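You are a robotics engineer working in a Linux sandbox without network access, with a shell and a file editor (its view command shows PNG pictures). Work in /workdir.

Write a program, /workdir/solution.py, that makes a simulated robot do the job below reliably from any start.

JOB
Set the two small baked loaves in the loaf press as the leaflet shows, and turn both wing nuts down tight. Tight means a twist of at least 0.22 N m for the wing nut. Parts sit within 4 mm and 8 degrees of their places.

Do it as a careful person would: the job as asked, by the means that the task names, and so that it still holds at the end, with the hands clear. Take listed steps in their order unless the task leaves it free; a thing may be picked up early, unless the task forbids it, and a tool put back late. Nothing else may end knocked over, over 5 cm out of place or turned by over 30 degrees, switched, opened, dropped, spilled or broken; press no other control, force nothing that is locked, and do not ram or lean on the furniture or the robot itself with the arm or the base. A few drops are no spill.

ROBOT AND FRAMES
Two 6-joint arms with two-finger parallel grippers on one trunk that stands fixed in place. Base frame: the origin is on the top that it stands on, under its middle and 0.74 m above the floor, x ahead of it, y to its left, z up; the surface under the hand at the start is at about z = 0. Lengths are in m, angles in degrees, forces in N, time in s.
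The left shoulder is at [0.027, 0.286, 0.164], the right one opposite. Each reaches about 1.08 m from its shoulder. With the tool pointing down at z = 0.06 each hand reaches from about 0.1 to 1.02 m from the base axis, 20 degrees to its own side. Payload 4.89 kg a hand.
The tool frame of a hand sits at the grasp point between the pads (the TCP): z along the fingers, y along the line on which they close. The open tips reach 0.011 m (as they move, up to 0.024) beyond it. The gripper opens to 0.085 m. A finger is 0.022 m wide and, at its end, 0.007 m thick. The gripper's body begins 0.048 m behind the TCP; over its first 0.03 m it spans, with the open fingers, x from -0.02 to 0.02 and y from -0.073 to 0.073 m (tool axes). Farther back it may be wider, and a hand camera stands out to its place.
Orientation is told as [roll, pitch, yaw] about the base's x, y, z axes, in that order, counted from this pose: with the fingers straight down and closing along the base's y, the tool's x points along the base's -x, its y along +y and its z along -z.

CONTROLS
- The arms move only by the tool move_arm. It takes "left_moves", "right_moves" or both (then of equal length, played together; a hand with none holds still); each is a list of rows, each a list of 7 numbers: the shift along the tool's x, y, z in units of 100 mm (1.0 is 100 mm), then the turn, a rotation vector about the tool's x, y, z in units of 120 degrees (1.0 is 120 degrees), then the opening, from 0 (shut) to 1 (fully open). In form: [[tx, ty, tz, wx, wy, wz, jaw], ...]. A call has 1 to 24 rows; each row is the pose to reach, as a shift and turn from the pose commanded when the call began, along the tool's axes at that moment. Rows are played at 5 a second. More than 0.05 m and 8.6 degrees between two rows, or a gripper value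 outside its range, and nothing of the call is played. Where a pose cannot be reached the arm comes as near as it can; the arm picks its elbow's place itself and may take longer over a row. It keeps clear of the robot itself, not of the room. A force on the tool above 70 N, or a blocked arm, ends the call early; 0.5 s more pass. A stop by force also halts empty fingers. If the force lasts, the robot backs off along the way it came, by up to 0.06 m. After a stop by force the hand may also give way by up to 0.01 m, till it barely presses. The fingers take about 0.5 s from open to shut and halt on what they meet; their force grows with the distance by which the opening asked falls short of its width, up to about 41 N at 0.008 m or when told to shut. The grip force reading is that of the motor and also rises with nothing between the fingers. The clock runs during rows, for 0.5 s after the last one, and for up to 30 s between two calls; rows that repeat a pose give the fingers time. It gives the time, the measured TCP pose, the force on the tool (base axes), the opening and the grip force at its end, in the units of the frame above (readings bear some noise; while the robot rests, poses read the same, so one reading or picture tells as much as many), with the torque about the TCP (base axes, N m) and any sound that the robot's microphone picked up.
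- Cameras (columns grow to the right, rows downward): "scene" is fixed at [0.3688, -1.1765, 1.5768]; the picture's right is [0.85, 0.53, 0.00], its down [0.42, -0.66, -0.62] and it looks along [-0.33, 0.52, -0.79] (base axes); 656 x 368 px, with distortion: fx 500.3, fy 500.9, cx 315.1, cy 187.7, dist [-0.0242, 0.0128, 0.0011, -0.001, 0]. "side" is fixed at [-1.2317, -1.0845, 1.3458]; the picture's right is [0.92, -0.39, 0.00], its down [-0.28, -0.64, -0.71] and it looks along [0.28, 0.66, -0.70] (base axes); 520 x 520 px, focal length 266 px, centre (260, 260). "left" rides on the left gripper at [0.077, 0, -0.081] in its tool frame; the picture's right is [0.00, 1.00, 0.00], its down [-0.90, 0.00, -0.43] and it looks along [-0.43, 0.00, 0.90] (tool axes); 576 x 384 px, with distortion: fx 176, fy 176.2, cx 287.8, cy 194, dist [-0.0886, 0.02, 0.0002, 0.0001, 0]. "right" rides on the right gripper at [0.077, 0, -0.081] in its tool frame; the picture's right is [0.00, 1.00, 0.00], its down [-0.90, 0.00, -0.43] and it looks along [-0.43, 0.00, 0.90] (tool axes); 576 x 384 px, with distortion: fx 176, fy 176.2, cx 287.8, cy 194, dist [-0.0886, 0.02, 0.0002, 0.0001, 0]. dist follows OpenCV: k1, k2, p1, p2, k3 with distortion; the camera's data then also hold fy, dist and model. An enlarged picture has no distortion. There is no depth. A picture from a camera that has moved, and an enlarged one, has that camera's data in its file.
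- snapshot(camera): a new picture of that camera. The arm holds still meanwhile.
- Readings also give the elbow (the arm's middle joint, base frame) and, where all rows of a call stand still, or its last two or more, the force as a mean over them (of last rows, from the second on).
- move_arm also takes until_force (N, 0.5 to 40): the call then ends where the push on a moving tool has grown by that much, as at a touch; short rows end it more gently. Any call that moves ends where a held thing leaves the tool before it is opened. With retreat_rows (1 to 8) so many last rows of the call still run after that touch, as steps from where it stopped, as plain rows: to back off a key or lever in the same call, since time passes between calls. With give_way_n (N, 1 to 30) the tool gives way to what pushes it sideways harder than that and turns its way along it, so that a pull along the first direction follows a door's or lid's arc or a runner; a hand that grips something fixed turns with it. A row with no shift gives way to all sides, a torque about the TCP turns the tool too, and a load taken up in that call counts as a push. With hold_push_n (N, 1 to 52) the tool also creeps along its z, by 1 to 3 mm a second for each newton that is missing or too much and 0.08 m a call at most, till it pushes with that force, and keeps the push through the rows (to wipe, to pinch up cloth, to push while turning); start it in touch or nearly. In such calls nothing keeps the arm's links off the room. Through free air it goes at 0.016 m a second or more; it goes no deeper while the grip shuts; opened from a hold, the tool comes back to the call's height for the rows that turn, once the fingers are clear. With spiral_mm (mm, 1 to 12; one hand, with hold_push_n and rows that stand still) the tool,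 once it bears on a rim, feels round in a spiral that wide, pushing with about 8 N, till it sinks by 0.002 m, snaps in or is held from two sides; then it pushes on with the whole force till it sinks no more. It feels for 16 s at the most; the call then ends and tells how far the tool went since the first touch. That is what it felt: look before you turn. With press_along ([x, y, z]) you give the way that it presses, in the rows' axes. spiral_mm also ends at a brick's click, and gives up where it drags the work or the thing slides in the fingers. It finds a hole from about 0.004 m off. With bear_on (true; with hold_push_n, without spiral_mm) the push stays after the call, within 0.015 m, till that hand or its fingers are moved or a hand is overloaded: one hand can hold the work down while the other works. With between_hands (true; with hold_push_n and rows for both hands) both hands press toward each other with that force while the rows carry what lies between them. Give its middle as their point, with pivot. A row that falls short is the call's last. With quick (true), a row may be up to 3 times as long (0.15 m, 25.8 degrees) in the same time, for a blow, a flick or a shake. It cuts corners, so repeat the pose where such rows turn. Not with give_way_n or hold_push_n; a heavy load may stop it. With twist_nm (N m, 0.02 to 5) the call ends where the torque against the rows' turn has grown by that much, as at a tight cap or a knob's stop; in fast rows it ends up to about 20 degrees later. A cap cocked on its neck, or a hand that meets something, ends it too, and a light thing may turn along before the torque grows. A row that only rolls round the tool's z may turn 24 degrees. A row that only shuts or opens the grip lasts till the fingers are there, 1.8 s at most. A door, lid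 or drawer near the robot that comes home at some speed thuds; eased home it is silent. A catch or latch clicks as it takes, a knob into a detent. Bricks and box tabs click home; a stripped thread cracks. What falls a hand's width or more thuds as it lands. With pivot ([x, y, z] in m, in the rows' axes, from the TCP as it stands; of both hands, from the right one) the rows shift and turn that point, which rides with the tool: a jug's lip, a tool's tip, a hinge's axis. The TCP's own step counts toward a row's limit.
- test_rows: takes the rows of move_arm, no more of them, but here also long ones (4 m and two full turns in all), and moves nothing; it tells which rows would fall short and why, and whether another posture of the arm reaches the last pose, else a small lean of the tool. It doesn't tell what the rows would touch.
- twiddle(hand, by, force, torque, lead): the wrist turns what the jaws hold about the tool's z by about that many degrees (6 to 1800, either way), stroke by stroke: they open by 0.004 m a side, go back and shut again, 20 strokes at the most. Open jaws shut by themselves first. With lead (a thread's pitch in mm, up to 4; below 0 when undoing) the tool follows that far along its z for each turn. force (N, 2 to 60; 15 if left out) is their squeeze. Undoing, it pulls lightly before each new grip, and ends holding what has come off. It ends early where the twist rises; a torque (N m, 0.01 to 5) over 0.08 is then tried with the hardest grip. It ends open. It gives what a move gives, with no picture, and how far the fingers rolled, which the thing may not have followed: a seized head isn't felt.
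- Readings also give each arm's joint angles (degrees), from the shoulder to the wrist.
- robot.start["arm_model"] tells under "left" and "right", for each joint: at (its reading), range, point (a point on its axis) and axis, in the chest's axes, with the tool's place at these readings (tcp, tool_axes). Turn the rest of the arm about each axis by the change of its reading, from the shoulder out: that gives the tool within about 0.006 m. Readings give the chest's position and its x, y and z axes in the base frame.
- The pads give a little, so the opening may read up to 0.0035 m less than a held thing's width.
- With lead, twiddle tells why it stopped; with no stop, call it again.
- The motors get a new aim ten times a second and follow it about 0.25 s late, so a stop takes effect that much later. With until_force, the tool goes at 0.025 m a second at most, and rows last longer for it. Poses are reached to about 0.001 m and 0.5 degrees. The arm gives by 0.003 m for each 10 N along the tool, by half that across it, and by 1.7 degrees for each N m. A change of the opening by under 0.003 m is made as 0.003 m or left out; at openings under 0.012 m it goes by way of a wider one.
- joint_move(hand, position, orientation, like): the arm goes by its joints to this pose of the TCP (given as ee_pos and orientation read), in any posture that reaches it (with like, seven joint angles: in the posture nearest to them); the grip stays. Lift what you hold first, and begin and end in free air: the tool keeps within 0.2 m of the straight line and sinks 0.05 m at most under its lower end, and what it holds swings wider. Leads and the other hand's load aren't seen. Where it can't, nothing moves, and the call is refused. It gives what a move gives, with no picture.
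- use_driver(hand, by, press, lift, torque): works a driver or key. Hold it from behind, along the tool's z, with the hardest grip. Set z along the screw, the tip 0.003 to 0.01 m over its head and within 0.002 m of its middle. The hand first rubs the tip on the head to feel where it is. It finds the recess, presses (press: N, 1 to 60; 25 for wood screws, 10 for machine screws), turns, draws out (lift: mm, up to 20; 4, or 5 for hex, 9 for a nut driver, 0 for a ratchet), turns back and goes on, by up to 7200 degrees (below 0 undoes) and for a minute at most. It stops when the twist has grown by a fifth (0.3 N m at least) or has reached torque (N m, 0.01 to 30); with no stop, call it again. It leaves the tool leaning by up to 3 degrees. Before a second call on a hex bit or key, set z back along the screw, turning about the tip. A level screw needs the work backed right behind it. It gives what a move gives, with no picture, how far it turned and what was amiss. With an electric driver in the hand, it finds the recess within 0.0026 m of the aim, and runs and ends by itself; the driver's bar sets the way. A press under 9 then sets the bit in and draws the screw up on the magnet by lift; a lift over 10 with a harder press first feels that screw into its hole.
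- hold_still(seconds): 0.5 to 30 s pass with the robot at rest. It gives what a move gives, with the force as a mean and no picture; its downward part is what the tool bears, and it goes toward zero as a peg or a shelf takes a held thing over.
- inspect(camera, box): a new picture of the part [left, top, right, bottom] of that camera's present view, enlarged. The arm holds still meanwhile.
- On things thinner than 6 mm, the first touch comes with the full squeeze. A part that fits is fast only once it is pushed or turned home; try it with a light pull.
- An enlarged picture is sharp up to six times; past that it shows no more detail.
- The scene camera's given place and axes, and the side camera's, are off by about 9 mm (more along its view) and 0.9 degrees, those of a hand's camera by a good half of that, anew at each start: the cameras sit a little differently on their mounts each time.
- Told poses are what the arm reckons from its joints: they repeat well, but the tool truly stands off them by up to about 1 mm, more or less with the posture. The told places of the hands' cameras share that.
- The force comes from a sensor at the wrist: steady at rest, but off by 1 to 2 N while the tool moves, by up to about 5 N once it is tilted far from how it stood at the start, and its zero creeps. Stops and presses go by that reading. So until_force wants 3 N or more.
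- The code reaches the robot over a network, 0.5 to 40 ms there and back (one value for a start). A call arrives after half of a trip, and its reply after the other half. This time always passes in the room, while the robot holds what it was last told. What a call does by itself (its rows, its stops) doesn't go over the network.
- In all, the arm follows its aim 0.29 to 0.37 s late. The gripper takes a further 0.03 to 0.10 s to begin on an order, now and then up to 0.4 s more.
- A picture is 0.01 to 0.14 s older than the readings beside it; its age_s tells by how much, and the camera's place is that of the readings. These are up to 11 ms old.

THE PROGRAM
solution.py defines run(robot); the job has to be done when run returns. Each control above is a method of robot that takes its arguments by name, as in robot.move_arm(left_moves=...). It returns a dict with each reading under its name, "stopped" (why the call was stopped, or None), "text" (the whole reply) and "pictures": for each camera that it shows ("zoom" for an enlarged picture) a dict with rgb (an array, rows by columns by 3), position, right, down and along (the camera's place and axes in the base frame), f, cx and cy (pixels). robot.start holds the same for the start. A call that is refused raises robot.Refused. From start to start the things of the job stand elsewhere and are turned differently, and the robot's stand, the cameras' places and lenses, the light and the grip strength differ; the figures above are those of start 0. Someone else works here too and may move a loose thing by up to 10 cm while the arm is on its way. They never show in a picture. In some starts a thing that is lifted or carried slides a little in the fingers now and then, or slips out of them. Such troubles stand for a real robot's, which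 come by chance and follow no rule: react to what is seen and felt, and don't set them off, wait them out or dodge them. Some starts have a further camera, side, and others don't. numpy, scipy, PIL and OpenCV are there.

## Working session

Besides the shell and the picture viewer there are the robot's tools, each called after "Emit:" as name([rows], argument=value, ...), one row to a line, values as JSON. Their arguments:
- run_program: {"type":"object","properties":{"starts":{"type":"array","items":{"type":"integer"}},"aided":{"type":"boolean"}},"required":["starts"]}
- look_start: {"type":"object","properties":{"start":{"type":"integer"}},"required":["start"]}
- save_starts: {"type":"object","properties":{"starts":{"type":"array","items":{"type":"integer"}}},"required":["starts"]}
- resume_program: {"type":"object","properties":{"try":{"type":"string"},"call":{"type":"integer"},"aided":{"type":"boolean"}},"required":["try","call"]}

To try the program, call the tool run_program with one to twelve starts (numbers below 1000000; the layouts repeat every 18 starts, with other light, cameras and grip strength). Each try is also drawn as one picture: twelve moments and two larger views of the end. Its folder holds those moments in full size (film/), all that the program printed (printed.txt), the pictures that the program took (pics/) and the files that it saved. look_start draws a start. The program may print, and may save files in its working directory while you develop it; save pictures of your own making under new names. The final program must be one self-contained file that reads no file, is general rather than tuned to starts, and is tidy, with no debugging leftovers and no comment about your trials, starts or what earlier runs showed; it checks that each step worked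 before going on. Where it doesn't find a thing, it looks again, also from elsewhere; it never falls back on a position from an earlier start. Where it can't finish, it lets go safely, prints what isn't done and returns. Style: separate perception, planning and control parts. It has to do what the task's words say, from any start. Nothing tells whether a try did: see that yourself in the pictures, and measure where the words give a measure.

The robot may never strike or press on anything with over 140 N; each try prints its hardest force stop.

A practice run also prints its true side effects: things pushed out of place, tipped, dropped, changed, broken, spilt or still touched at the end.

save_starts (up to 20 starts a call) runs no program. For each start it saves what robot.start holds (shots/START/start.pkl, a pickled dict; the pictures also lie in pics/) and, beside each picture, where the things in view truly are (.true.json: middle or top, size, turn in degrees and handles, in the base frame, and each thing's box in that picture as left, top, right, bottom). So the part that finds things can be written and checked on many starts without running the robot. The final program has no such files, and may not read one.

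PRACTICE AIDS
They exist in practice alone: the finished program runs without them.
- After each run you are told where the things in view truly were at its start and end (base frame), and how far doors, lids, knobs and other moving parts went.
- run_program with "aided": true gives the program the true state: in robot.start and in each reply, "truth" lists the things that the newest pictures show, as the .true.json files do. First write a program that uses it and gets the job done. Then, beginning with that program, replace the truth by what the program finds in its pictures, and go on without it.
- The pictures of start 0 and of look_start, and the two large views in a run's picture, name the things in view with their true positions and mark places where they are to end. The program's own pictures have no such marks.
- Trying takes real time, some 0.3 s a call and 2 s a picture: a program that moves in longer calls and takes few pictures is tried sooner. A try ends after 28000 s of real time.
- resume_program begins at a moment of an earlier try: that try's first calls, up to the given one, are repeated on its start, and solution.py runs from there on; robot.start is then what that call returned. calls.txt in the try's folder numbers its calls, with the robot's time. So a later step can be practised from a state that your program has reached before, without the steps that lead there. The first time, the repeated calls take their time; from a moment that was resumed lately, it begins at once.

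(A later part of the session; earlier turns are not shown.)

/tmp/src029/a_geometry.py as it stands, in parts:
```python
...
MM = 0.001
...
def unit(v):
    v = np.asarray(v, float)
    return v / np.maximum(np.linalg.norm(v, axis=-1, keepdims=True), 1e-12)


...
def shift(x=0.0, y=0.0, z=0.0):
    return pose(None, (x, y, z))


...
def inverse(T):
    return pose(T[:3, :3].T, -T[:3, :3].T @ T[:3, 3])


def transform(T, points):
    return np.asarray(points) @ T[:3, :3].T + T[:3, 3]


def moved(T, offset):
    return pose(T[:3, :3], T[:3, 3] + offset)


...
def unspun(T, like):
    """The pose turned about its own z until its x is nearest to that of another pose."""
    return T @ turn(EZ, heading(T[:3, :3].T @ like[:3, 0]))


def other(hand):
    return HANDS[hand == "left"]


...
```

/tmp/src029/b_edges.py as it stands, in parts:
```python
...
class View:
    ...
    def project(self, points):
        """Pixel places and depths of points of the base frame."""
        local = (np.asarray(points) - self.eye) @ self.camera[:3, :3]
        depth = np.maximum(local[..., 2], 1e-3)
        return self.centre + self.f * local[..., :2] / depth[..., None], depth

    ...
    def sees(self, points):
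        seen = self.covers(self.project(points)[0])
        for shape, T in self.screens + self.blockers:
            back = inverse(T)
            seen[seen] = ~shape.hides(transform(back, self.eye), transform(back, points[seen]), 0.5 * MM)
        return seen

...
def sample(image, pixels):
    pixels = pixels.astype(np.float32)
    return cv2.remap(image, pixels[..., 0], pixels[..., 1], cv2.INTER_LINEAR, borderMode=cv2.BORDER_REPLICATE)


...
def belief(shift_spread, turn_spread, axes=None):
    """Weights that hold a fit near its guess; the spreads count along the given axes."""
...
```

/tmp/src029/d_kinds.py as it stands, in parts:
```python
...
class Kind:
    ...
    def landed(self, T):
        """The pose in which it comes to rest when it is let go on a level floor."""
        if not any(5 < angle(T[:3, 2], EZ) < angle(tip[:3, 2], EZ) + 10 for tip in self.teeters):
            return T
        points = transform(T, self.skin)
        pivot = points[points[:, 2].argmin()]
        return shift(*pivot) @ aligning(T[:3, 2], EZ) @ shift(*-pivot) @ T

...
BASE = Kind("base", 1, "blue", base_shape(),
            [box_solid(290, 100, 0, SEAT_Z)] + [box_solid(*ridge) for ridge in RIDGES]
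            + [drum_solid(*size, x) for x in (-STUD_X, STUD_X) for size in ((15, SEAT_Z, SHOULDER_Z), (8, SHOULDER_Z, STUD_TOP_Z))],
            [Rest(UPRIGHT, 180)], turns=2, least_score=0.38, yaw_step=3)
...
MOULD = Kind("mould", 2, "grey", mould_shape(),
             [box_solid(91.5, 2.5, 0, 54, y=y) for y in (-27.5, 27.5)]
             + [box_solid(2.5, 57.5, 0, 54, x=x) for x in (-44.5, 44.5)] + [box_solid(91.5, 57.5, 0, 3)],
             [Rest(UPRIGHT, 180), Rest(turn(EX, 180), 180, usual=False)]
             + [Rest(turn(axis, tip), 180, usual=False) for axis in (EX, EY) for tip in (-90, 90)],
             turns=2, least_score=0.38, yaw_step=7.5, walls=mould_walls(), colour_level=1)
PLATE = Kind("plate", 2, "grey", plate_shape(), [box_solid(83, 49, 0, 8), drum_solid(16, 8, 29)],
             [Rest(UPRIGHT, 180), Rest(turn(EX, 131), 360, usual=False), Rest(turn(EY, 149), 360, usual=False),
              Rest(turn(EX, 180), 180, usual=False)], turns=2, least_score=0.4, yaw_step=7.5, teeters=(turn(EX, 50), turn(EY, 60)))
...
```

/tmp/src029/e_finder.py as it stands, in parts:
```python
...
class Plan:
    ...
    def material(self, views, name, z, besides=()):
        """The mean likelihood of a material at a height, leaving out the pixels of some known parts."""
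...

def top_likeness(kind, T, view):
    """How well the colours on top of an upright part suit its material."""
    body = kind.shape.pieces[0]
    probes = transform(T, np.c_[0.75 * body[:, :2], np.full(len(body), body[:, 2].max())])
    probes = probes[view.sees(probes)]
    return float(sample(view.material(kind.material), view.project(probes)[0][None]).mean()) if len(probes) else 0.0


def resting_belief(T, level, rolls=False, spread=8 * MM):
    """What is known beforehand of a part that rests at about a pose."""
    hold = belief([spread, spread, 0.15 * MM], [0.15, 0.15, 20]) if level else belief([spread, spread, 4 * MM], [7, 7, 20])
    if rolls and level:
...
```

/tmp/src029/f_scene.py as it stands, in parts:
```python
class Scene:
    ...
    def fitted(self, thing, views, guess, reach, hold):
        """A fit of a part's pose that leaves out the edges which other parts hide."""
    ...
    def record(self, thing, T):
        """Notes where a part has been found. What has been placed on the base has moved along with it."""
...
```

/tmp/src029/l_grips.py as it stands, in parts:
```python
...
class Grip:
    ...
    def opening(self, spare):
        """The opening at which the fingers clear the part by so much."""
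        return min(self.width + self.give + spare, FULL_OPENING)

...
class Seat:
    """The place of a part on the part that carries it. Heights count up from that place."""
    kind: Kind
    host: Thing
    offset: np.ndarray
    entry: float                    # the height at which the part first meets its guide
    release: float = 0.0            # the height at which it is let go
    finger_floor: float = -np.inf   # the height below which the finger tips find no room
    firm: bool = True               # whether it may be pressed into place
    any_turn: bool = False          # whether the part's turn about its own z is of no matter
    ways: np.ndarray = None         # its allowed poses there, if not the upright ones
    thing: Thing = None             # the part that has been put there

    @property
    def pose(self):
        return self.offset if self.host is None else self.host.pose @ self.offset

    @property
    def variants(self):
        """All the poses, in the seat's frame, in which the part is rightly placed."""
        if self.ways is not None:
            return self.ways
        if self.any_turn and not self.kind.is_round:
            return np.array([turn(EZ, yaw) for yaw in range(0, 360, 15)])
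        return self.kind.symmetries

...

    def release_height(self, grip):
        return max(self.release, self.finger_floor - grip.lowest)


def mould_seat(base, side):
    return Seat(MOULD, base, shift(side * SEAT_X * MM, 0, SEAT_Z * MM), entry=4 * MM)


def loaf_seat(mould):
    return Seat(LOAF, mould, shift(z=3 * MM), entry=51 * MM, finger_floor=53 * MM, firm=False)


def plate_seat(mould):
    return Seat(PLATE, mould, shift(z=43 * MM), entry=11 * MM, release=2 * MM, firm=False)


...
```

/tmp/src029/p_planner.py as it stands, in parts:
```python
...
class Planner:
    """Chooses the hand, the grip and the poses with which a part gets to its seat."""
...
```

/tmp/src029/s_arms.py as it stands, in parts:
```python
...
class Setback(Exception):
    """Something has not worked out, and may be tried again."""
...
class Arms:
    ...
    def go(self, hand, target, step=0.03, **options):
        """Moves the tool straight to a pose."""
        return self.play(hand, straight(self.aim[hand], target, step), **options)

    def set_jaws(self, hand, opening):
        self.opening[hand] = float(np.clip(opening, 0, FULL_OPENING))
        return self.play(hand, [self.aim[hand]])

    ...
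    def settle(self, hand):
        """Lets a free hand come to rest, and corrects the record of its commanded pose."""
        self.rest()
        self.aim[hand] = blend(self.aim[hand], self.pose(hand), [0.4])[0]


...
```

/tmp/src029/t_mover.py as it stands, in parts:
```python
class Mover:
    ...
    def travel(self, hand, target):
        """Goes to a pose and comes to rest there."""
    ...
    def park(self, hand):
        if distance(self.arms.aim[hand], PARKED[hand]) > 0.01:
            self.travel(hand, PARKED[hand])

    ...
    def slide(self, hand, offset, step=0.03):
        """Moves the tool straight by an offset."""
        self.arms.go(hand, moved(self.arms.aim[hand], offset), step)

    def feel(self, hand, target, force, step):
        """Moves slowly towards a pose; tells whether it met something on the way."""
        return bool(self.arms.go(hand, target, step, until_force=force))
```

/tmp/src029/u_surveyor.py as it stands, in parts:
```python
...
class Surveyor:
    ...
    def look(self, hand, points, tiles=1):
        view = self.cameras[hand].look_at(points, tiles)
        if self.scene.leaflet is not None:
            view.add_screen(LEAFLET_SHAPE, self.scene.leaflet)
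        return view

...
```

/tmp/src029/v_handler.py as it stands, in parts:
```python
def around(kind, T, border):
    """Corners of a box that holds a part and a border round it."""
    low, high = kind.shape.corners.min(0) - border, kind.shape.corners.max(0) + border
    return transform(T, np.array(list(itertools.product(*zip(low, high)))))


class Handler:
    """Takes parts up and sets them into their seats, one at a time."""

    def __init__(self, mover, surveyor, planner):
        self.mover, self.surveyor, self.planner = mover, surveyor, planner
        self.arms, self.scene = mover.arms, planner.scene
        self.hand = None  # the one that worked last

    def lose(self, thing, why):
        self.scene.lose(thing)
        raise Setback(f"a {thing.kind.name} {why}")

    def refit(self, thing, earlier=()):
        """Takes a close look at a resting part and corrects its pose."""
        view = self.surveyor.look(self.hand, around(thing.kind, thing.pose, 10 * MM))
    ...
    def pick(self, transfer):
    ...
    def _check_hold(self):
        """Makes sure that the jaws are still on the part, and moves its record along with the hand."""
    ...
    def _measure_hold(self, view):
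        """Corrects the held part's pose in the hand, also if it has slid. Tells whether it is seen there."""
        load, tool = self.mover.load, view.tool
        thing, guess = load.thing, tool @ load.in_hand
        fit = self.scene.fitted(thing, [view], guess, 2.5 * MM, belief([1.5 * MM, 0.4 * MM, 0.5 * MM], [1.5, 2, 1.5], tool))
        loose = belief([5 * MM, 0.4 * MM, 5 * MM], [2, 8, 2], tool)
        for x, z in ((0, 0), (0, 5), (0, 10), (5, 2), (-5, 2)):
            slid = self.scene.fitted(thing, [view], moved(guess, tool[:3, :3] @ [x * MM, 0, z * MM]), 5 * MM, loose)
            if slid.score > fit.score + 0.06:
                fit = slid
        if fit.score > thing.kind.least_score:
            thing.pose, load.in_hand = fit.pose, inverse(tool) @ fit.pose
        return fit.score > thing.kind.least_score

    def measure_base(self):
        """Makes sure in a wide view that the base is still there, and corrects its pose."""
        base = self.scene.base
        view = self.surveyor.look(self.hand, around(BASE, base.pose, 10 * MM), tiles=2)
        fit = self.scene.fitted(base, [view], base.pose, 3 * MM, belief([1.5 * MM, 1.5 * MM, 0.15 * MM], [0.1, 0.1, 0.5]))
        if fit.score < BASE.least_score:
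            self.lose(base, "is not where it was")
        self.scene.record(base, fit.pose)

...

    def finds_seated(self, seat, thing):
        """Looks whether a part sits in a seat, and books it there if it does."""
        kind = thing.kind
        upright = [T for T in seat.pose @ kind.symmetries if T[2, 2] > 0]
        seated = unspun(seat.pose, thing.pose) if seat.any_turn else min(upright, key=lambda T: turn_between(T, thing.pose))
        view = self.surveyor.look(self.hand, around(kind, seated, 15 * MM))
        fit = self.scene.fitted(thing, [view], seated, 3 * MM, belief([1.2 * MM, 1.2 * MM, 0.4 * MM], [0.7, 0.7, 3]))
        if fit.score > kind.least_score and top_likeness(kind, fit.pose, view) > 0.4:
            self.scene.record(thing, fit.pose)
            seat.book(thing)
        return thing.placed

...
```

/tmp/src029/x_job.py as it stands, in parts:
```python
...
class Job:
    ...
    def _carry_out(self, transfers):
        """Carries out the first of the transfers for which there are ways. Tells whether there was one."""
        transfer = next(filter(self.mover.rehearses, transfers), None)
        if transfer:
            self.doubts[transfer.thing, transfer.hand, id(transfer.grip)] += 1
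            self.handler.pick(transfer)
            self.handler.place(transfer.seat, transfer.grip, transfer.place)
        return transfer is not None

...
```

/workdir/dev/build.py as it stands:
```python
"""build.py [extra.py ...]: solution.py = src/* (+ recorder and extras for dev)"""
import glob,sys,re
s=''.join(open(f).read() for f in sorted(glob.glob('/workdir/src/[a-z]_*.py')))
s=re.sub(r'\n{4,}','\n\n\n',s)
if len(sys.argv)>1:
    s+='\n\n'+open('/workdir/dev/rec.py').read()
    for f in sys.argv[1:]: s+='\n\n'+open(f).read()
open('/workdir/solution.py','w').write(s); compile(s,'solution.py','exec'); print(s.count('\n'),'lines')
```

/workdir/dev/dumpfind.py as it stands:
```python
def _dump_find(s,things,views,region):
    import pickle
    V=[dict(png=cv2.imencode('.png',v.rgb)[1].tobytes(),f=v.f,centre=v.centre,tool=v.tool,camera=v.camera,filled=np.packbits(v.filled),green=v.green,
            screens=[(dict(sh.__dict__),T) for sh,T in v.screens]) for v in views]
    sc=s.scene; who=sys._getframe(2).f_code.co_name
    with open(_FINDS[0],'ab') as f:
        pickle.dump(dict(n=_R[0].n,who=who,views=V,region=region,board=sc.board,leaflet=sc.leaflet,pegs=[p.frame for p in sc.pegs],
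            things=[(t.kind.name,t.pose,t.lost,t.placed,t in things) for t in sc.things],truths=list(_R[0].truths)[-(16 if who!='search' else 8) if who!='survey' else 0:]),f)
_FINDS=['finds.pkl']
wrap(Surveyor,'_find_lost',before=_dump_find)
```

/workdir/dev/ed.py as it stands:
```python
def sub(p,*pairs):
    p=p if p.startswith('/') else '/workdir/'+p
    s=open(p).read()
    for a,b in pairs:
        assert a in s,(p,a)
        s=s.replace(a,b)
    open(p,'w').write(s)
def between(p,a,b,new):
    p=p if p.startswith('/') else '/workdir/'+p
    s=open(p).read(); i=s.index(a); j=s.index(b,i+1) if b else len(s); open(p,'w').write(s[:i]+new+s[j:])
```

```bash
cd /workdir && cat src/a_geometry.py src/c_shapes.py src/d_kinds.py
```

```text
import collections
import functools
import itertools
from dataclasses import dataclass, replace

import cv2
import numpy as np
from scipy import ndimage
from scipy.linalg import block_diag
from scipy.spatial import ConvexHull
from scipy.spatial.transform import Rotation

# ======================================================================================
# Geometry. Poses are 4 x 4 matrices, lengths are in metres and angles in degrees.
# ======================================================================================

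MM = 0.001
EX, EY, EZ = np.eye(3)
HANDS = ("left", "right")
DOWN = np.diag([-1.0, 1.0, -1.0, 1.0])  # the tool with its fingers straight down
FULL_OPENING = 0.085
ROW_STEP, ROW_TURN = 0.04, 8.0


def unit(v):
    v = np.asarray(v, float)
    return v / np.maximum(np.linalg.norm(v, axis=-1, keepdims=True), 1e-12)


def pose(rotation=None, position=(0, 0, 0)):
    T = np.eye(4)
    if rotation is not None:
        T[:3, :3] = rotation
    T[:3, 3] = position
    return T


def shift(x=0.0, y=0.0, z=0.0):
    return pose(None, (x, y, z))


def spin(vector):
    """Rotation matrix of a rotation vector in radians."""
    return cv2.Rodrigues(np.asarray(vector, float))[0]


def turn(axis, degrees):
    return pose(spin(unit(axis) * np.radians(degrees)))


def rotation_vector(R):
    return Rotation.from_matrix(R[:3, :3]).as_rotvec()


def inverse(T):
    return pose(T[:3, :3].T, -T[:3, :3].T @ T[:3, 3])


def transform(T, points):
    return np.asarray(points) @ T[:3, :3].T + T[:3, 3]


def moved(T, offset):
    return pose(T[:3, :3], T[:3, 3] + offset)


def nudged(T, step):
    """The pose shifted by step[:3] and turned about its own origin by step[3:] (radians)."""
    return pose(spin(step[3:]) @ T[:3, :3], T[:3, 3] + step[:3])


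def difference(A, B):
    """The step that nudges pose B onto pose A."""
    return np.r_[A[:3, 3] - B[:3, 3], rotation_vector(A[:3, :3] @ B[:3, :3].T)]


def distance(A, B):
    return float(np.linalg.norm(A[:3, 3] - B[:3, 3]))


def angle(a, b):
    return np.degrees(np.arccos(np.clip(unit(a) @ unit(b), -1, 1)))


def turn_between(A, B):
    return np.degrees(np.linalg.norm(difference(A, B)[3:]))


def aligning(a, b):
    """The smallest rotation that takes direction a to direction b."""
    axis = np.cross(unit(a), unit(b))
    if np.linalg.norm(axis) < 1e-9:
        axis = np.cross(a, EX + 0.3 * EY)
    return turn(axis, angle(a, b))


def heading(direction):
    return np.degrees(np.arctan2(direction[1], direction[0]))


def unspun(T, like):
    """The pose turned about its own z until its x is nearest to that of another pose."""
    return T @ turn(EZ, heading(T[:3, :3].T @ like[:3, 0]))


def other(hand):
    return HANDS[hand == "left"]


def string_of_balls(first, last, radius, count):
    """Rows of x, y, z and radius: balls evenly spaced from one centre to another."""
    return np.c_[np.linspace(first, last, count), np.full(count, radius)]


def sparse(points, spacing):
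    """The first of the points in each cell of a grid."""
    return points[np.unique(np.round(points / spacing), axis=0, return_index=True)[1]]


def blend(A, B, shares):
    """Poses at the given shares of the straight way from A to B."""
    step = difference(B, A)
    return np.array([nudged(A, share * step) for share in shares])


class Solid:
    """A box with rounded upright edges, for keeping clear of; fully rounded it is a cylinder."""

    def __init__(self, frame, half, radius=0.0):
        self.frame, self.half, self.radius = frame, np.array(half, float), radius
        extent = np.abs(frame[:3, :3]) @ self.half
        self.low, self.high = frame[:3, 3] - extent, frame[:3, 3] + extent

    def at(self, T):
        return Solid(T @ self.frame, self.half, self.radius)

    def distances(self, points):
        x, y, z = (np.abs((points - self.frame[:3, 3]) @ self.frame[:3, :3]) - self.half).T
        x, y = x + self.radius, y + self.radius
        side = np.hypot(np.maximum(x, 0), np.maximum(y, 0)) + np.minimum(np.maximum(x, y), 0) - self.radius
        return np.hypot(np.maximum(side, 0), np.maximum(z, 0)) + np.minimum(np.maximum(side, z), 0)

    def tops(self, points):
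        """The heights at which upright lines through the points leave it, or zero where they miss it."""
        up = self.frame[2, :3] + 1e-9
        middle, reach = (self.frame[:3, 3] - points) @ self.frame[:3, :3] / up, np.abs(self.half / up)
        enter, leave = (middle - reach).max(1), (middle + reach).min(1)
        return np.where(self.distances(points + np.outer(enter + leave, EZ / 2)) < 0, points[:, 2] + leave, 0.0)


# ======================================================================================
# The parts of the loaf press. Each has its origin under its middle and x along its length.
# Their measures are in millimetres.
# ======================================================================================

STUD_X, SHOULDER_Z, STUD_TOP_Z = 125, 100, 136.5
SEAT_X, SEAT_Z = 52, 18
RIDGES = [ridge for side, end in itertools.product((-1, 1), repeat=2) for ridge in (  # length, width, bottom, top, x and y
    (3, 66, 17, 22, side * SEAT_X + end * 48.5, 0), *((35, 3, 17, 22, side * SEAT_X + end * 29.5, y) for y in (-31.5, 31.5)))]


def block(length, width, bottom, top, x=0.0, y=0.0, inset=0.0):
    """Corners of a box given in millimetres."""
    dx, dy = length / 2 - inset, width / 2 - inset
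    return MM * np.array(list(itertools.product((x - dx, x + dx), (y - dy, y + dy), (bottom + inset, top - inset))))


def ring(diameter, z, x=0.0, sides=32):
    """Points of a level circle given in millimetres."""
    a = np.arange(sides) * 2 * np.pi / sides
    return MM * np.c_[x + diameter / 2 * np.cos(a), diameter / 2 * np.sin(a), np.full(sides, z)]


def drum(diameter, bottom, top, x=0.0):
    return np.vstack([ring(diameter, bottom, x), ring(diameter, top, x)])


def rounded_oblong(length, width, radius, z):
    """Points of a level rectangle with round corners given in millimetres."""
    return MM * np.array([(sx * (length / 2 - radius) + radius * np.cos(a), sy * (width / 2 - radius) + radius * np.sin(a), z)
                          for k, (sx, sy) in enumerate(((1, 1), (-1, 1), (-1, -1), (1, -1)))
                          for a in np.radians(90 * k + np.array([0, 30, 60, 90]))])


def tube_shape(diameter, bore, height, spacing):
    shape = Shape(spacing).add_solid(drum(diameter, 0, height))
    return shape.add_loop(ring(bore, height, sides=20), EZ).add_loop(ring(bore, 0, sides=20), -EZ)


def base_shape():
    shape = Shape(7 * MM).add_solid(block(290, 100, 0, 18, inset=3), 3 * MM, creases=False)
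    for ridge in RIDGES:
        shape.add_solid(block(*ridge))
    for x in (-STUD_X, STUD_X):
        shape.add_solid(drum(15, 18, SHOULDER_Z, x))
    shape.spacing = 2 * MM
    for x in (-STUD_X, STUD_X):
        shape.add_solid(np.vstack([drum(7.8, SHOULDER_Z, STUD_TOP_Z - 2, x), ring(5.7, STUD_TOP_Z, x)]))
    return shape


def bar_shape():
    shape = Shape(5 * MM).add_solid(block(284, 32, 0, 14))
    for x in (-STUD_X, STUD_X):
        shape.add_loop(ring(10, 14, x, 16), EZ).add_loop(ring(10, 0, x, 16), -EZ)
    return shape


def mould_shape():
    outer = np.vstack([rounded_oblong(91.5, 57.5, 6, z) for z in (0, 54)])
    return Shape(4 * MM).add_solid(outer).add_loop(rounded_oblong(86.7, 53.3, 3.5, 54), EZ)


def mould_walls():
    """The mould as a hollow thing, with the edges inside it."""
    shape = Shape(4 * MM).add_solid(block(88, 54, 0, 2.5), edges=False)
    for side in (-1, 1):
        shape.add_solid(block(88, 2, 0, 54, y=side * 27.7), edges=False).add_solid(block(2, 54, 0, 54, x=side * 44.6), edges=False)
    floor = block(84, 50.4, 4, 4)[[0, 2, 6, 4]]
    for corner in floor:
        shape.add_edge(corner, corner + 48 * MM * EZ, -np.sign(corner[0]) * EX, -np.sign(corner[1]) * EY)
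    return shape.add_loop(floor, EZ)


def plate_shape():
    shape = Shape(3 * MM).add_solid(block(83, 49, 0, 8, inset=1.7), 1.7 * MM, creases=False)
    return shape.add_solid(np.vstack([drum(16, 8, 25.4), ring(12, 29)]))


WING = [(7, 2.6), (18.7, 6.2), (21, 16.8), (20.6, 18.8), (19, 20.2), (14, 21.1), (12, 20.2), (7, 11.8)]


def nut_shape():
    shape = tube_shape(17, 8.7, 12, 1.5 * MM)
    for side in (-1, 1):
        shape.add_solid(MM * np.array([(side * x, y, z) for x, z in WING for y in (-1.85, 1.85)]))
    return shape


@functools.lru_cache(128)
def hand_shape(gap):
    """The fingers and the palm at an opening, as far as they can block the hand camera's sight."""
    y, z = gap / 2 / MM, finger_reach(gap) / MM
    shape = Shape(1).add_solid(block(40, 60, -110, -48), edges=False)
    for side in (-1, 1):
        pieces = [block(23, 8, z - 38, z + 0.5, y=y + 3.8), block(16, 14, z - 42, z - 6, y=y + 7),
                  np.vstack([block(40, 16, z - 50, z - 37, y=y + 9), block(30, 14, z - 58, z - 44, y=y + 27),
                             block(40, 66, -92, -80, y=36)])]
        for corners in pieces:
            shape.add_solid(corners * [1, side, 1], edges=False)
    return shape


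def box_solid(length, width, bottom, top, x=0.0, y=0.0, radius=0.0):
    return Solid(shift(x * MM, y * MM, (bottom + top) / 2 * MM), MM * np.array([length, width, top - bottom]) / 2, radius * MM)


def drum_solid(diameter, bottom, top, x=0.0):
    return box_solid(diameter, diameter, bottom, top, x, radius=diameter / 2)


@dataclass
class Rest:
    """A way in which a part can lie on a level floor."""
    tip: np.ndarray         # its turn from upright
    period: float           # the turn about the vertical that brings it to the same look
    usual: bool = True
    rolls: bool = False     # whether it may also have rolled about its own z
    raised: float = 0.0     # the height of a holder under it

    @property
    def tilt(self):
        return angle(self.tip[:3, 2], EZ)


@dataclass
class Kind:
    name: str
    count: int
    material: str
    shape: Shape
    solids: list
    rests: list
    turns: int              # how many turns about its z leave it looking the same
    least_score: float      # a right fit to a close view scores more than this
    flips: bool = False     # whether it is the same upside down
    yaw_step: float = 15.0  # how finely its turn has to be guessed before a fit
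    walls: Shape = None     # if it is hollow
    colour_level: float = 0.7  # the share of its height at which its colour shows best from above
    teeters: tuple = ()     # tilts from which it falls upright, for standing it up with a less steep hand

    def __post_init__(self):
        corners = self.shape.corners
        self.middle = (corners.min(0) + corners.max(0)) / 2
        self.radius = np.linalg.norm(corners - self.middle, axis=1).max()
        self.skin = np.vstack([corners, self.shape.samples[:, :3]])
        self.surface = sparse(np.vstack([self.skin, self.shape.face_points()]), np.clip(self.radius / 14, 2 * MM, 7 * MM))
        self.centre = np.average([solid.frame[:3, 3] for solid in self.solids], 0, [solid.half.prod() for solid in self.solids])  # of its mass
        flips = [np.eye(4), shift(z=2 * self.middle[2]) @ turn(EX, 180)][:1 + self.flips]
        self.symmetries = np.array([turn(EZ, 360 * k / self.turns) @ flip for flip in flips for k in range(self.turns)])

    @property
    def is_round(self):
        return self.turns > 2

    @property
    def landings(self):
        """The ways in which it may be let go on a level floor."""
        return [rest for rest in self.rests if rest.usual and not rest.raised] + [Rest(tip, 360) for tip in self.teeters]

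    def landed(self, T):
        """The pose in which it comes to rest when it is let go on a level floor."""
        if not any(5 < angle(T[:3, 2], EZ) < angle(tip[:3, 2], EZ) + 10 for tip in self.teeters):
            return T
        points = transform(T, self.skin)
        pivot = points[points[:, 2].argmin()]
        return shift(*pivot) @ aligning(T[:3, 2], EZ) @ shift(*-pivot) @ T

    def is_alike(self, A, B):
        """Whether it looks about the same in two poses."""
        return any(distance(A, T) < 4 * MM and turn_between(A, T) < 10 for T in B @ self.symmetries)

    def lying(self, rest, yaw):
        """Its pose in a rest with its middle at the origin."""
        return turn(EZ, yaw) @ rest.tip @ shift(*-self.middle)


UPRIGHT = np.eye(4)
BASE = Kind("base", 1, "blue", base_shape(),
            [box_solid(290, 100, 0, SEAT_Z)] + [box_solid(*ridge) for ridge in RIDGES]
            + [drum_solid(*size, x) for x in (-STUD_X, STUD_X) for size in ((15, SEAT_Z, SHOULDER_Z), (8, SHOULDER_Z, STUD_TOP_Z))],
            [Rest(UPRIGHT, 180)], turns=2, least_score=0.38, yaw_step=3)
BAR = Kind("bar", 1, "wood", bar_shape(), [box_solid(284, 32, 0, 14)],
           [Rest(UPRIGHT, 180), Rest(turn(EX, 90), 180, usual=False)], turns=2, least_score=0.55, flips=True, yaw_step=2)
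MOULD = Kind("mould", 2, "grey", mould_shape(),
             [box_solid(91.5, 2.5, 0, 54, y=y) for y in (-27.5, 27.5)]
             + [box_solid(2.5, 57.5, 0, 54, x=x) for x in (-44.5, 44.5)] + [box_solid(91.5, 57.5, 0, 3)],
             [Rest(UPRIGHT, 180), Rest(turn(EX, 180), 180, usual=False)]
             + [Rest(turn(axis, tip), 180, usual=False) for axis in (EX, EY) for tip in (-90, 90)],
             turns=2, least_score=0.38, yaw_step=7.5, walls=mould_walls(), colour_level=1)
PLATE = Kind("plate", 2, "grey", plate_shape(), [box_solid(83, 49, 0, 8), drum_solid(16, 8, 29)],
             [Rest(UPRIGHT, 180), Rest(turn(EX, 131), 360, usual=False), Rest(turn(EY, 149), 360, usual=False),
              Rest(turn(EX, 180), 180, usual=False)], turns=2, least_score=0.4, yaw_step=7.5, teeters=(turn(EX, 50), turn(EY, 60)))
LOAF = Kind("loaf", 2, "crust", Shape(3 * MM).add_solid(block(82, 48, 0, 40, inset=5.5), 5.5 * MM, creases=False),
            [box_solid(82, 48, 0, 40, radius=5)],
            [Rest(UPRIGHT, 180), Rest(turn(EX, 90), 180, usual=False), Rest(turn(EY, 90), 180, usual=False)],
            turns=2, least_score=0.33, flips=True, yaw_step=7.5)
SPACER = Kind("spacer", 2, "wood", tube_shape(32, 17.3, 30, 2.5 * MM), [drum_solid(32, 0, 30)],
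              [Rest(UPRIGHT, 0), Rest(turn(EX, 90), 180, rolls=True)], turns=24, least_score=0.5, flips=True, yaw_step=22.5)
WASHER = Kind("washer", 2, "grey", tube_shape(24, 8.8, 4, 2 * MM), [drum_solid(24, 0, 4)],
              [Rest(UPRIGHT, 0, raised=8 * MM), Rest(UPRIGHT, 0)], turns=24, least_score=0.5, flips=True)
NUT = Kind("wing nut", 2, "grey", nut_shape(), [drum_solid(17, 0, 12), box_solid(42, 3.7, 4, 21)],
           [Rest(UPRIGHT, 180), Rest(turn(EX, 90), 360, rolls=True), Rest(turn(EX, 124), 360, usual=False)],
           turns=2, least_score=0.52, yaw_step=20, teeters=(turn(EX, 26),))
KINDS = (BASE, BAR, MOULD, PLATE, LOAF, SPACER, WASHER, NUT)

BOARD_SHAPE = Shape(12 * MM).add_solid(block(680, 310, 0, 12, inset=1), 1 * MM, creases=False)
BOARD_SOLID = box_solid(680, 310, 0, 12)
PEG_SOLID = drum_solid(13, 12, 25)
LEAFLET_SHAPE = Shape(12 * MM).add_solid(block(420, 326, -0.5, 0.5, y=163), creases=False)
LEAFLET_SOLID = box_solid(424, 332, -150, 4, y=163)
LEAFLET_BEHIND_BOARD = shift(y=0.164) @ turn(EX, 54)


@dataclass(eq=False)
class Thing:
    kind: Kind
    pose: np.ndarray = None  # where it is, or was last seen
    lost: bool = False
    placed: bool = False
    refuted: tuple = ()      # poses in which a close look has not shown it

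    @property
    def middle(self):
        return transform(self.pose, self.kind.middle)

    def resting_belief(self):
        """How far a closer look may correct the pose of the part where it rests."""
        upright, lying = abs(self.pose[2, 2]) > 0.9995, abs(self.pose[2, 2]) < 0.03
        if upright or lying:
            return resting_belief(self.pose, True, lying and any(rest.rolls for rest in self.kind.rests), 3 * MM)
        return belief([3 * MM, 3 * MM, 0.4 * MM], [1.5, 1.5, 5])

    def solids(self):
        return [solid.at(self.pose) for solid in self.kind.solids]
```

```bash
cd /workdir && cat > /tmp/e1.py <<'EOF'
exec(open('/workdir/dev/ed.py').read())
between('src/e_finder.py','def top_likeness','def resting_belief','''def top_likeness(kind, T, view):
    """How well the colours on top of an upright part, a little inside its outline, suit its material."""
    body = kind.shape.pieces[0]
    outline = body[ConvexHull(body[:, :2]).vertices, :2]
    band = 0.75 * np.linspace(outline, np.roll(outline, 1, 0), 8, endpoint=False).reshape(-1, 2)
    probes = transform(T, np.c_[band, np.full(len(band), body[:, 2].max())])
    probes = probes[view.sees(probes)]
    return float(sample(view.material(kind.material), view.project(probes)[0][None]).mean()) if len(probes) else 0.0


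''')
sub('src/l_grips.py',
 ('shift(z=3 * MM), entry=51 * MM, finger_floor=53 * MM, firm=False)','shift(z=4 * MM), entry=50 * MM, finger_floor=52 * MM, firm=False)'),
 ('shift(z=43 * MM), entry=11 * MM, release=2 * MM, firm=False)','shift(z=44 * MM), entry=10 * MM, release=1.5 * MM, firm=False)'),
 ('SEAT_Z * MM), entry=4 * MM)','SEAT_Z * MM), entry=4 * MM, hidden=True)'),
 ('''    any_turn: bool = False          # whether''','''    hidden: bool = False            # whether the held part hides it from the hand's camera
    any_turn: bool = False          # whether'''),
 ('''    def release_height(self, grip):
        return max(self.release, self.finger_floor - grip.lowest)
''','''    def release_height(self, grip):
        return max(self.release, self.finger_floor - grip.lowest)

    def tool(self, variant, grip, height):
        """The pose of a tool that holds the part at a height over the seat."""
        return self.pose @ shift(z=height) @ variant @ grip.tool
'''))
sub('src/v_handler.py',
 ('''    """Takes parts up and sets them into their seats, one at a time."""

''','''    """Takes parts up and sets them into their seats, one at a time."""
    # Where a blocked part is tried, along the camera's sight and across it; distances along it are seen less well.
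    PROBES = 1.2 * MM * np.array(sorted(itertools.product(range(-3, 4), range(-2, 3)), key=lambda cell: np.hypot(cell[0], 1.5 * cell[1])))
    PROBES_PER_PASS = (5, 19)

'''),
 ('''            if slid.score > fit.score + 0.06:
''','''            if slid.score > fit.score + (0.2 if slid.pose[2, 3] > guess[2, 3] + 1.5 * MM else 0.06):
'''))
between('src/v_handler.py','    def measure_base','    def finds_seated','''    def measure_base(self, correct=True):
        """Makes sure in a wide view that the base is still there, and corrects its pose."""
        base = self.scene.base
        view = self.surveyor.look(self.hand, around(BASE, base.pose, 10 * MM), tiles=2)
        fit = self.scene.fitted(base, [view], base.pose, 3 * MM, belief([1.5 * MM, 1.5 * MM, 0.15 * MM], [0.1, 0.1, 0.5]))
        if fit.score < BASE.least_score:
            self.lose(base, "is not where it was")
        if correct:
            self.scene.record(base, fit.pose)

    def measure_host(self, seat, view):
        """Corrects the pose of the part that carries a seat, if a close view shows enough of it."""
        aside, up, yaw = {BASE.name: (0.6, 0.15, 0.1), MOULD.name: (1.2, 0.15, 0.5), PLATE.name: (0.7, 0.7, 0.5)}[seat.host.kind.name]
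        fit = self.scene.fitted(seat.host, [view], seat.host.pose, 2.5 * MM, belief([aside * MM, aside * MM, up * MM], [0.1, 0.1, yaw]))
        if fit.score > seat.host.kind.least_score:
            self.scene.record(seat.host, fit.pose)

    def preview(self, transfer):
        """Measures a seat with the empty hand, from where the hand will stand with the part."""
        hand, seat = transfer.hand, transfer.seat
        self.mover.park(other(hand))
        self.hand, self.arms.opening[hand] = hand, transfer.grip.opening(Planner.RELEASE_SPARE)
        self.mover.travel(hand, transfer.place.above)
        self.measure_base()
        self.measure_host(seat, self.surveyor.look(hand, around(seat.kind, seat.pose, 12 * MM)))

    def _sight(self, seat, planned):
        """Measures the held part and its seat in one view, and returns the grip as it truly is."""
        load = self.mover.load
        thing = load.thing
        points = np.vstack([around(thing.kind, seat.pose @ seat.variants[0], 12 * MM), around(thing.kind, thing.pose, 8 * MM)])
        view = self.surveyor.look(self.hand, points)
        if not (planned.give or self._measure_hold(view) or seat.host is None):
            raise Setback(f"a {thing.kind.name} is not seen to be held rightly")
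        if seat.host is not None and not seat.hidden:
            self.measure_host(seat, view)
        return replace(planned, tool=inverse(unspun(load.in_hand, inverse(planned.tool)) if seat.any_turn else load.in_hand))

    def place(self, seat, planned, stance):
        """Brings the held part over a seat, lowers it in and lets it go."""
        hand, thing, hover = self.hand, self.mover.load.thing, seat.entry + (12 * MM if planned.give else 6 * MM)
        try:
            self.mover.travel(hand, stance.above)
        finally:
            self._check_hold()
        if seat.host is not None:
            self.measure_base(correct=not seat.hidden)
        grip = self._sight(seat, planned)
        for count in self.PROBES_PER_PASS:
            self._carry(seat.tool(stance.variant, grip, hover), settle=True)
            grip = self._sight(seat, planned)
            self._carry(seat.tool(stance.variant, grip, hover))
            if self._insert(seat, seat.tool(stance.variant, grip, seat.release_height(grip)), self.PROBES[:count]):
                break
        else:
            raise Setback(f"a {seat.kind.name} does not go into its place")
        self.arms.set_jaws(hand, grip.opening(Planner.RELEASE_SPARE))
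        self.mover.load = None
        sunk = min(0.0, (seat.pose @ stance.variant - thing.pose)[:3, 3] @ stance.up)
        thing.pose = thing.kind.landed(moved(thing.pose, sunk * stance.up))
        self.mover.slide(hand, stance.rise + 0.02 * stance.up, 0.015)
        self.arms.settle(hand)
        if seat.host is not None and not self.finds_seated(seat, thing):
            self.lose(thing, "is not seen in its place")

    def _carry(self, tool, settle=False):
        self.arms.go(self.hand, tool, 0.01)
        if settle:
            self.arms.settle(self.hand)
        self._check_hold()

    def _insert(self, seat, release, probes):
        """Lowers the held part to where it is let go, feeling round for the way in if it is blocked. Tells whether it got there."""
        up = seat.pose[:3, 2]
        ahead = unit(np.cross(release[:3, 1], up))

        def height():
            return (self.arms.pose(self.hand) - release)[:3, 3] @ up

        for aside in probes @ [ahead, np.cross(up, ahead)]:
            if aside.any():
                self._carry(moved(release, aside + (height() + 2.5 * MM) * up))
            self.mover.feel(self.hand, moved(release, aside - 1.5 * MM * seat.firm * up), 4, 2 * MM)
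            self._check_hold()
            if seat.host is None or height() < 2 * MM:
                return True
        return False

''')
sub('src/x_job.py',('''            self.handler.pick(transfer)
''','''            if transfer.seat.hidden:
                self.handler.preview(transfer)
            self.handler.pick(transfer)
'''))
EOF
python3 /tmp/e1.py && grep -n "seat.pose @ stance.variant, 12" /tmp/src029/v_handler.py; python3 dev/build.py && sed -n 1,200p dev/mock.py
```

```text
138:            target = around(thing.kind, seat.pose @ stance.variant, 12 * MM)
2645 lines
"""mock.py STARTS: runs the job's logic and planning on a kinematic stand-in (no pictures)"""
exec(open('/workdir/dev/sv.py').read())
import pickle,sys,traceback
SC=pickle.load(open('/workdir/dev/scenes.pkl','rb')); KN={k.name:k for k in KINDS}
class Mock:
    Refused=KeyboardInterrupt
    def __init__(s,n):
        s.start=pickle.load(open(f'/workdir/shots/{n%18}/start.pkl','rb')); s.r={k:v for k,v in s.start.items() if k!='pictures'}; s.r['stopped']=None; s.r['text']=''; s.rows=0; s.calls=0
        s.T={h:pose(rpy2R(s.r[h+'_orientation']),s.r[h+'_ee_pos']) for h in HANDS}; s.width=0; s.tw=0
    def test_rows(s,**k):
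        assert all(len(v)<=24 for v in k.values()); return {'text':'every row is in reach'}
    def move_arm(s,**k):
        s.calls+=1; s.r['stopped']=None
        for h in HANDS:
            R=k.get(h+'_moves')
            if R:
                assert 1<=len(R)<=24; R=np.array(R); s.rows+=len(R); prev=np.eye(4)
                for r in R:
                    T=pose(spin(np.radians(r[3:6]*120)),r[:3]*.1); d=(inverse(prev)@T); roll=angle(d[:3,2],EZ)<.3 and distance(T,prev)<.003
                    assert distance(T,prev)<=0.05 and turn_between(T,prev)<=(24 if roll else 8.6),(distance(T,prev),turn_between(T,prev)); prev=T
                s.T[h]=s.T[h]@T; s.r[h+'_ee_pos']=s.T[h][:3,3].tolist(); s.r[h+'_orientation']=Rotation.from_matrix(s.T[h][:3,:3]@R0).as_euler('xyz',degrees=True).tolist()
                s.r[h+'_finger_gap']=max(R[-1,6]*.085,s.width if R[-1,6]==0 else 0); s.r[h+'_grip_force']=3
                if 'twist_nm' in k:
                    s.tw+=1
                    if s.tw%12==0: s.r['stopped']='the torque grew'
                s.r[h+'_ft_torque']=[0,0,s.r[h+'_ft_torque'][2]+.05]
        return dict(s.r)
    def hold_still(s,seconds): s.calls+=1; return dict(s.r)
def mock_job(n,scene=None):
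    m=Mock(n); job=Job(m); S=scene or SC[n]
    class V:
        def __init__(s,h): s.tool=job.arms.pose(h)
        def add_screen(s,*a): pass
    job.surveyor.look=lambda h,*a,**k:V(h)
    job.scene.fitted=lambda thing,views,guess,reach,hold:Fit(guess,0.7,1)
    def survey():
        job.surveyor.overlook(); job.scene.board,job.scene.leaflet=S['board'],S['leaf']
        bar=[T for k,T in S['things'] if k=='bar'][0]
        for h in HANDS:
            job.mover.park(other(h))
            for yaw,lean in job.surveyor.CALIBRATION_SIGHTS: job.surveyor.stand_over(h,bar[:3,3],job.surveyor.SIDES[h]*yaw,lean,.26)
        for k,T in S['things']: job.scene.record([t for t in job.scene.of_kind(KN[k]) if t.lost][0],T)
        job.surveyor.calibrated=True; job.scene.pegs=[PEG_SOLID.at(shift(*w.middle[:2])) for w in job.scene.of_kind(WASHER)]
    job.surveyor.survey=survey; job.surveyor.refresh=lambda:None; job.surveyor.search=lambda t:setattr(t,'lost',False); job.ROUNDS=6; globals()['top_likeness']=lambda *a:1
    pick=job.handler.pick; job.line=''
    def p(t):
        m.width=t.grip.width; job.line+=f' {t.thing.kind.name[:3]}:{t.hand[0]}'+(f'({t.cost:.1f},{angle(t.pick.tool[:3,2],-EZ):.0f}/{angle(t.place.tool[:3,2],-EZ):.0f})' if t.cost>1.2 else '')+('*' if t.seat.host is None else '')
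        if t.thing.kind is BASE: job.line+=f'[{difference(t.seat.pose@t.place.variant,t.thing.pose)[:2].round(3)} {min(turn_between(t.seat.pose@v,t.thing.pose) for v in t.seat.variants):.0f}]'
        pick(t)
    job.handler.pick=p; job.steps=job._steps()
    return m,job
if 'mock' in sys.argv[0]:
  for n in map(int,sys.argv[1:]):
    m,job=mock_job(n); t0=time.time()
    try:
        job.work()
        job.clear_hands()
    except Unfinished as e: print('   UNFINISHED',job.undone()[0].name,e)
    except Exception: traceback.print_exc(limit=-3)
    print(n,job.line,'| rows',m.rows,'calls',m.calls,'cpu',round(time.time()-t0),flush=True)
```

```bash
cd /workdir && (python3 dev/mock.py 33 & python3 dev/mock.py 19; wait) && python3 dev/build.py dev/trace.py dev/dumpfind.py && rm -rf /tmp/src030 && cp -r src /tmp/src030
```

```text
33  win:l(3.2,0/64)* win:l(2.9,0/64)* bas:l*[[ 0.062 -0.012] 20] mou:l mou:l loa:r(1.7,29/30) loa:r(3.0,42/30) pla:r pla:r spa:l spa:l(3.1,46/45) bar:l was:l was:l win:l win:l(4.0,0/0) | rows 3206 calls 522 cpu 49
19  bas:l*[[0.051 0.004] 84] mou:l mou:l loa:r(1.7,30/30) loa:r(2.0,29/30) pla:r pla:r spa:l spa:l(1.4,30/30) bar:l was:l was:l win:r(3.0,0/64)* win:r win:r(2.7,0/64)* win:r | rows 3274 calls 526 cpu 99
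2733 lines
```

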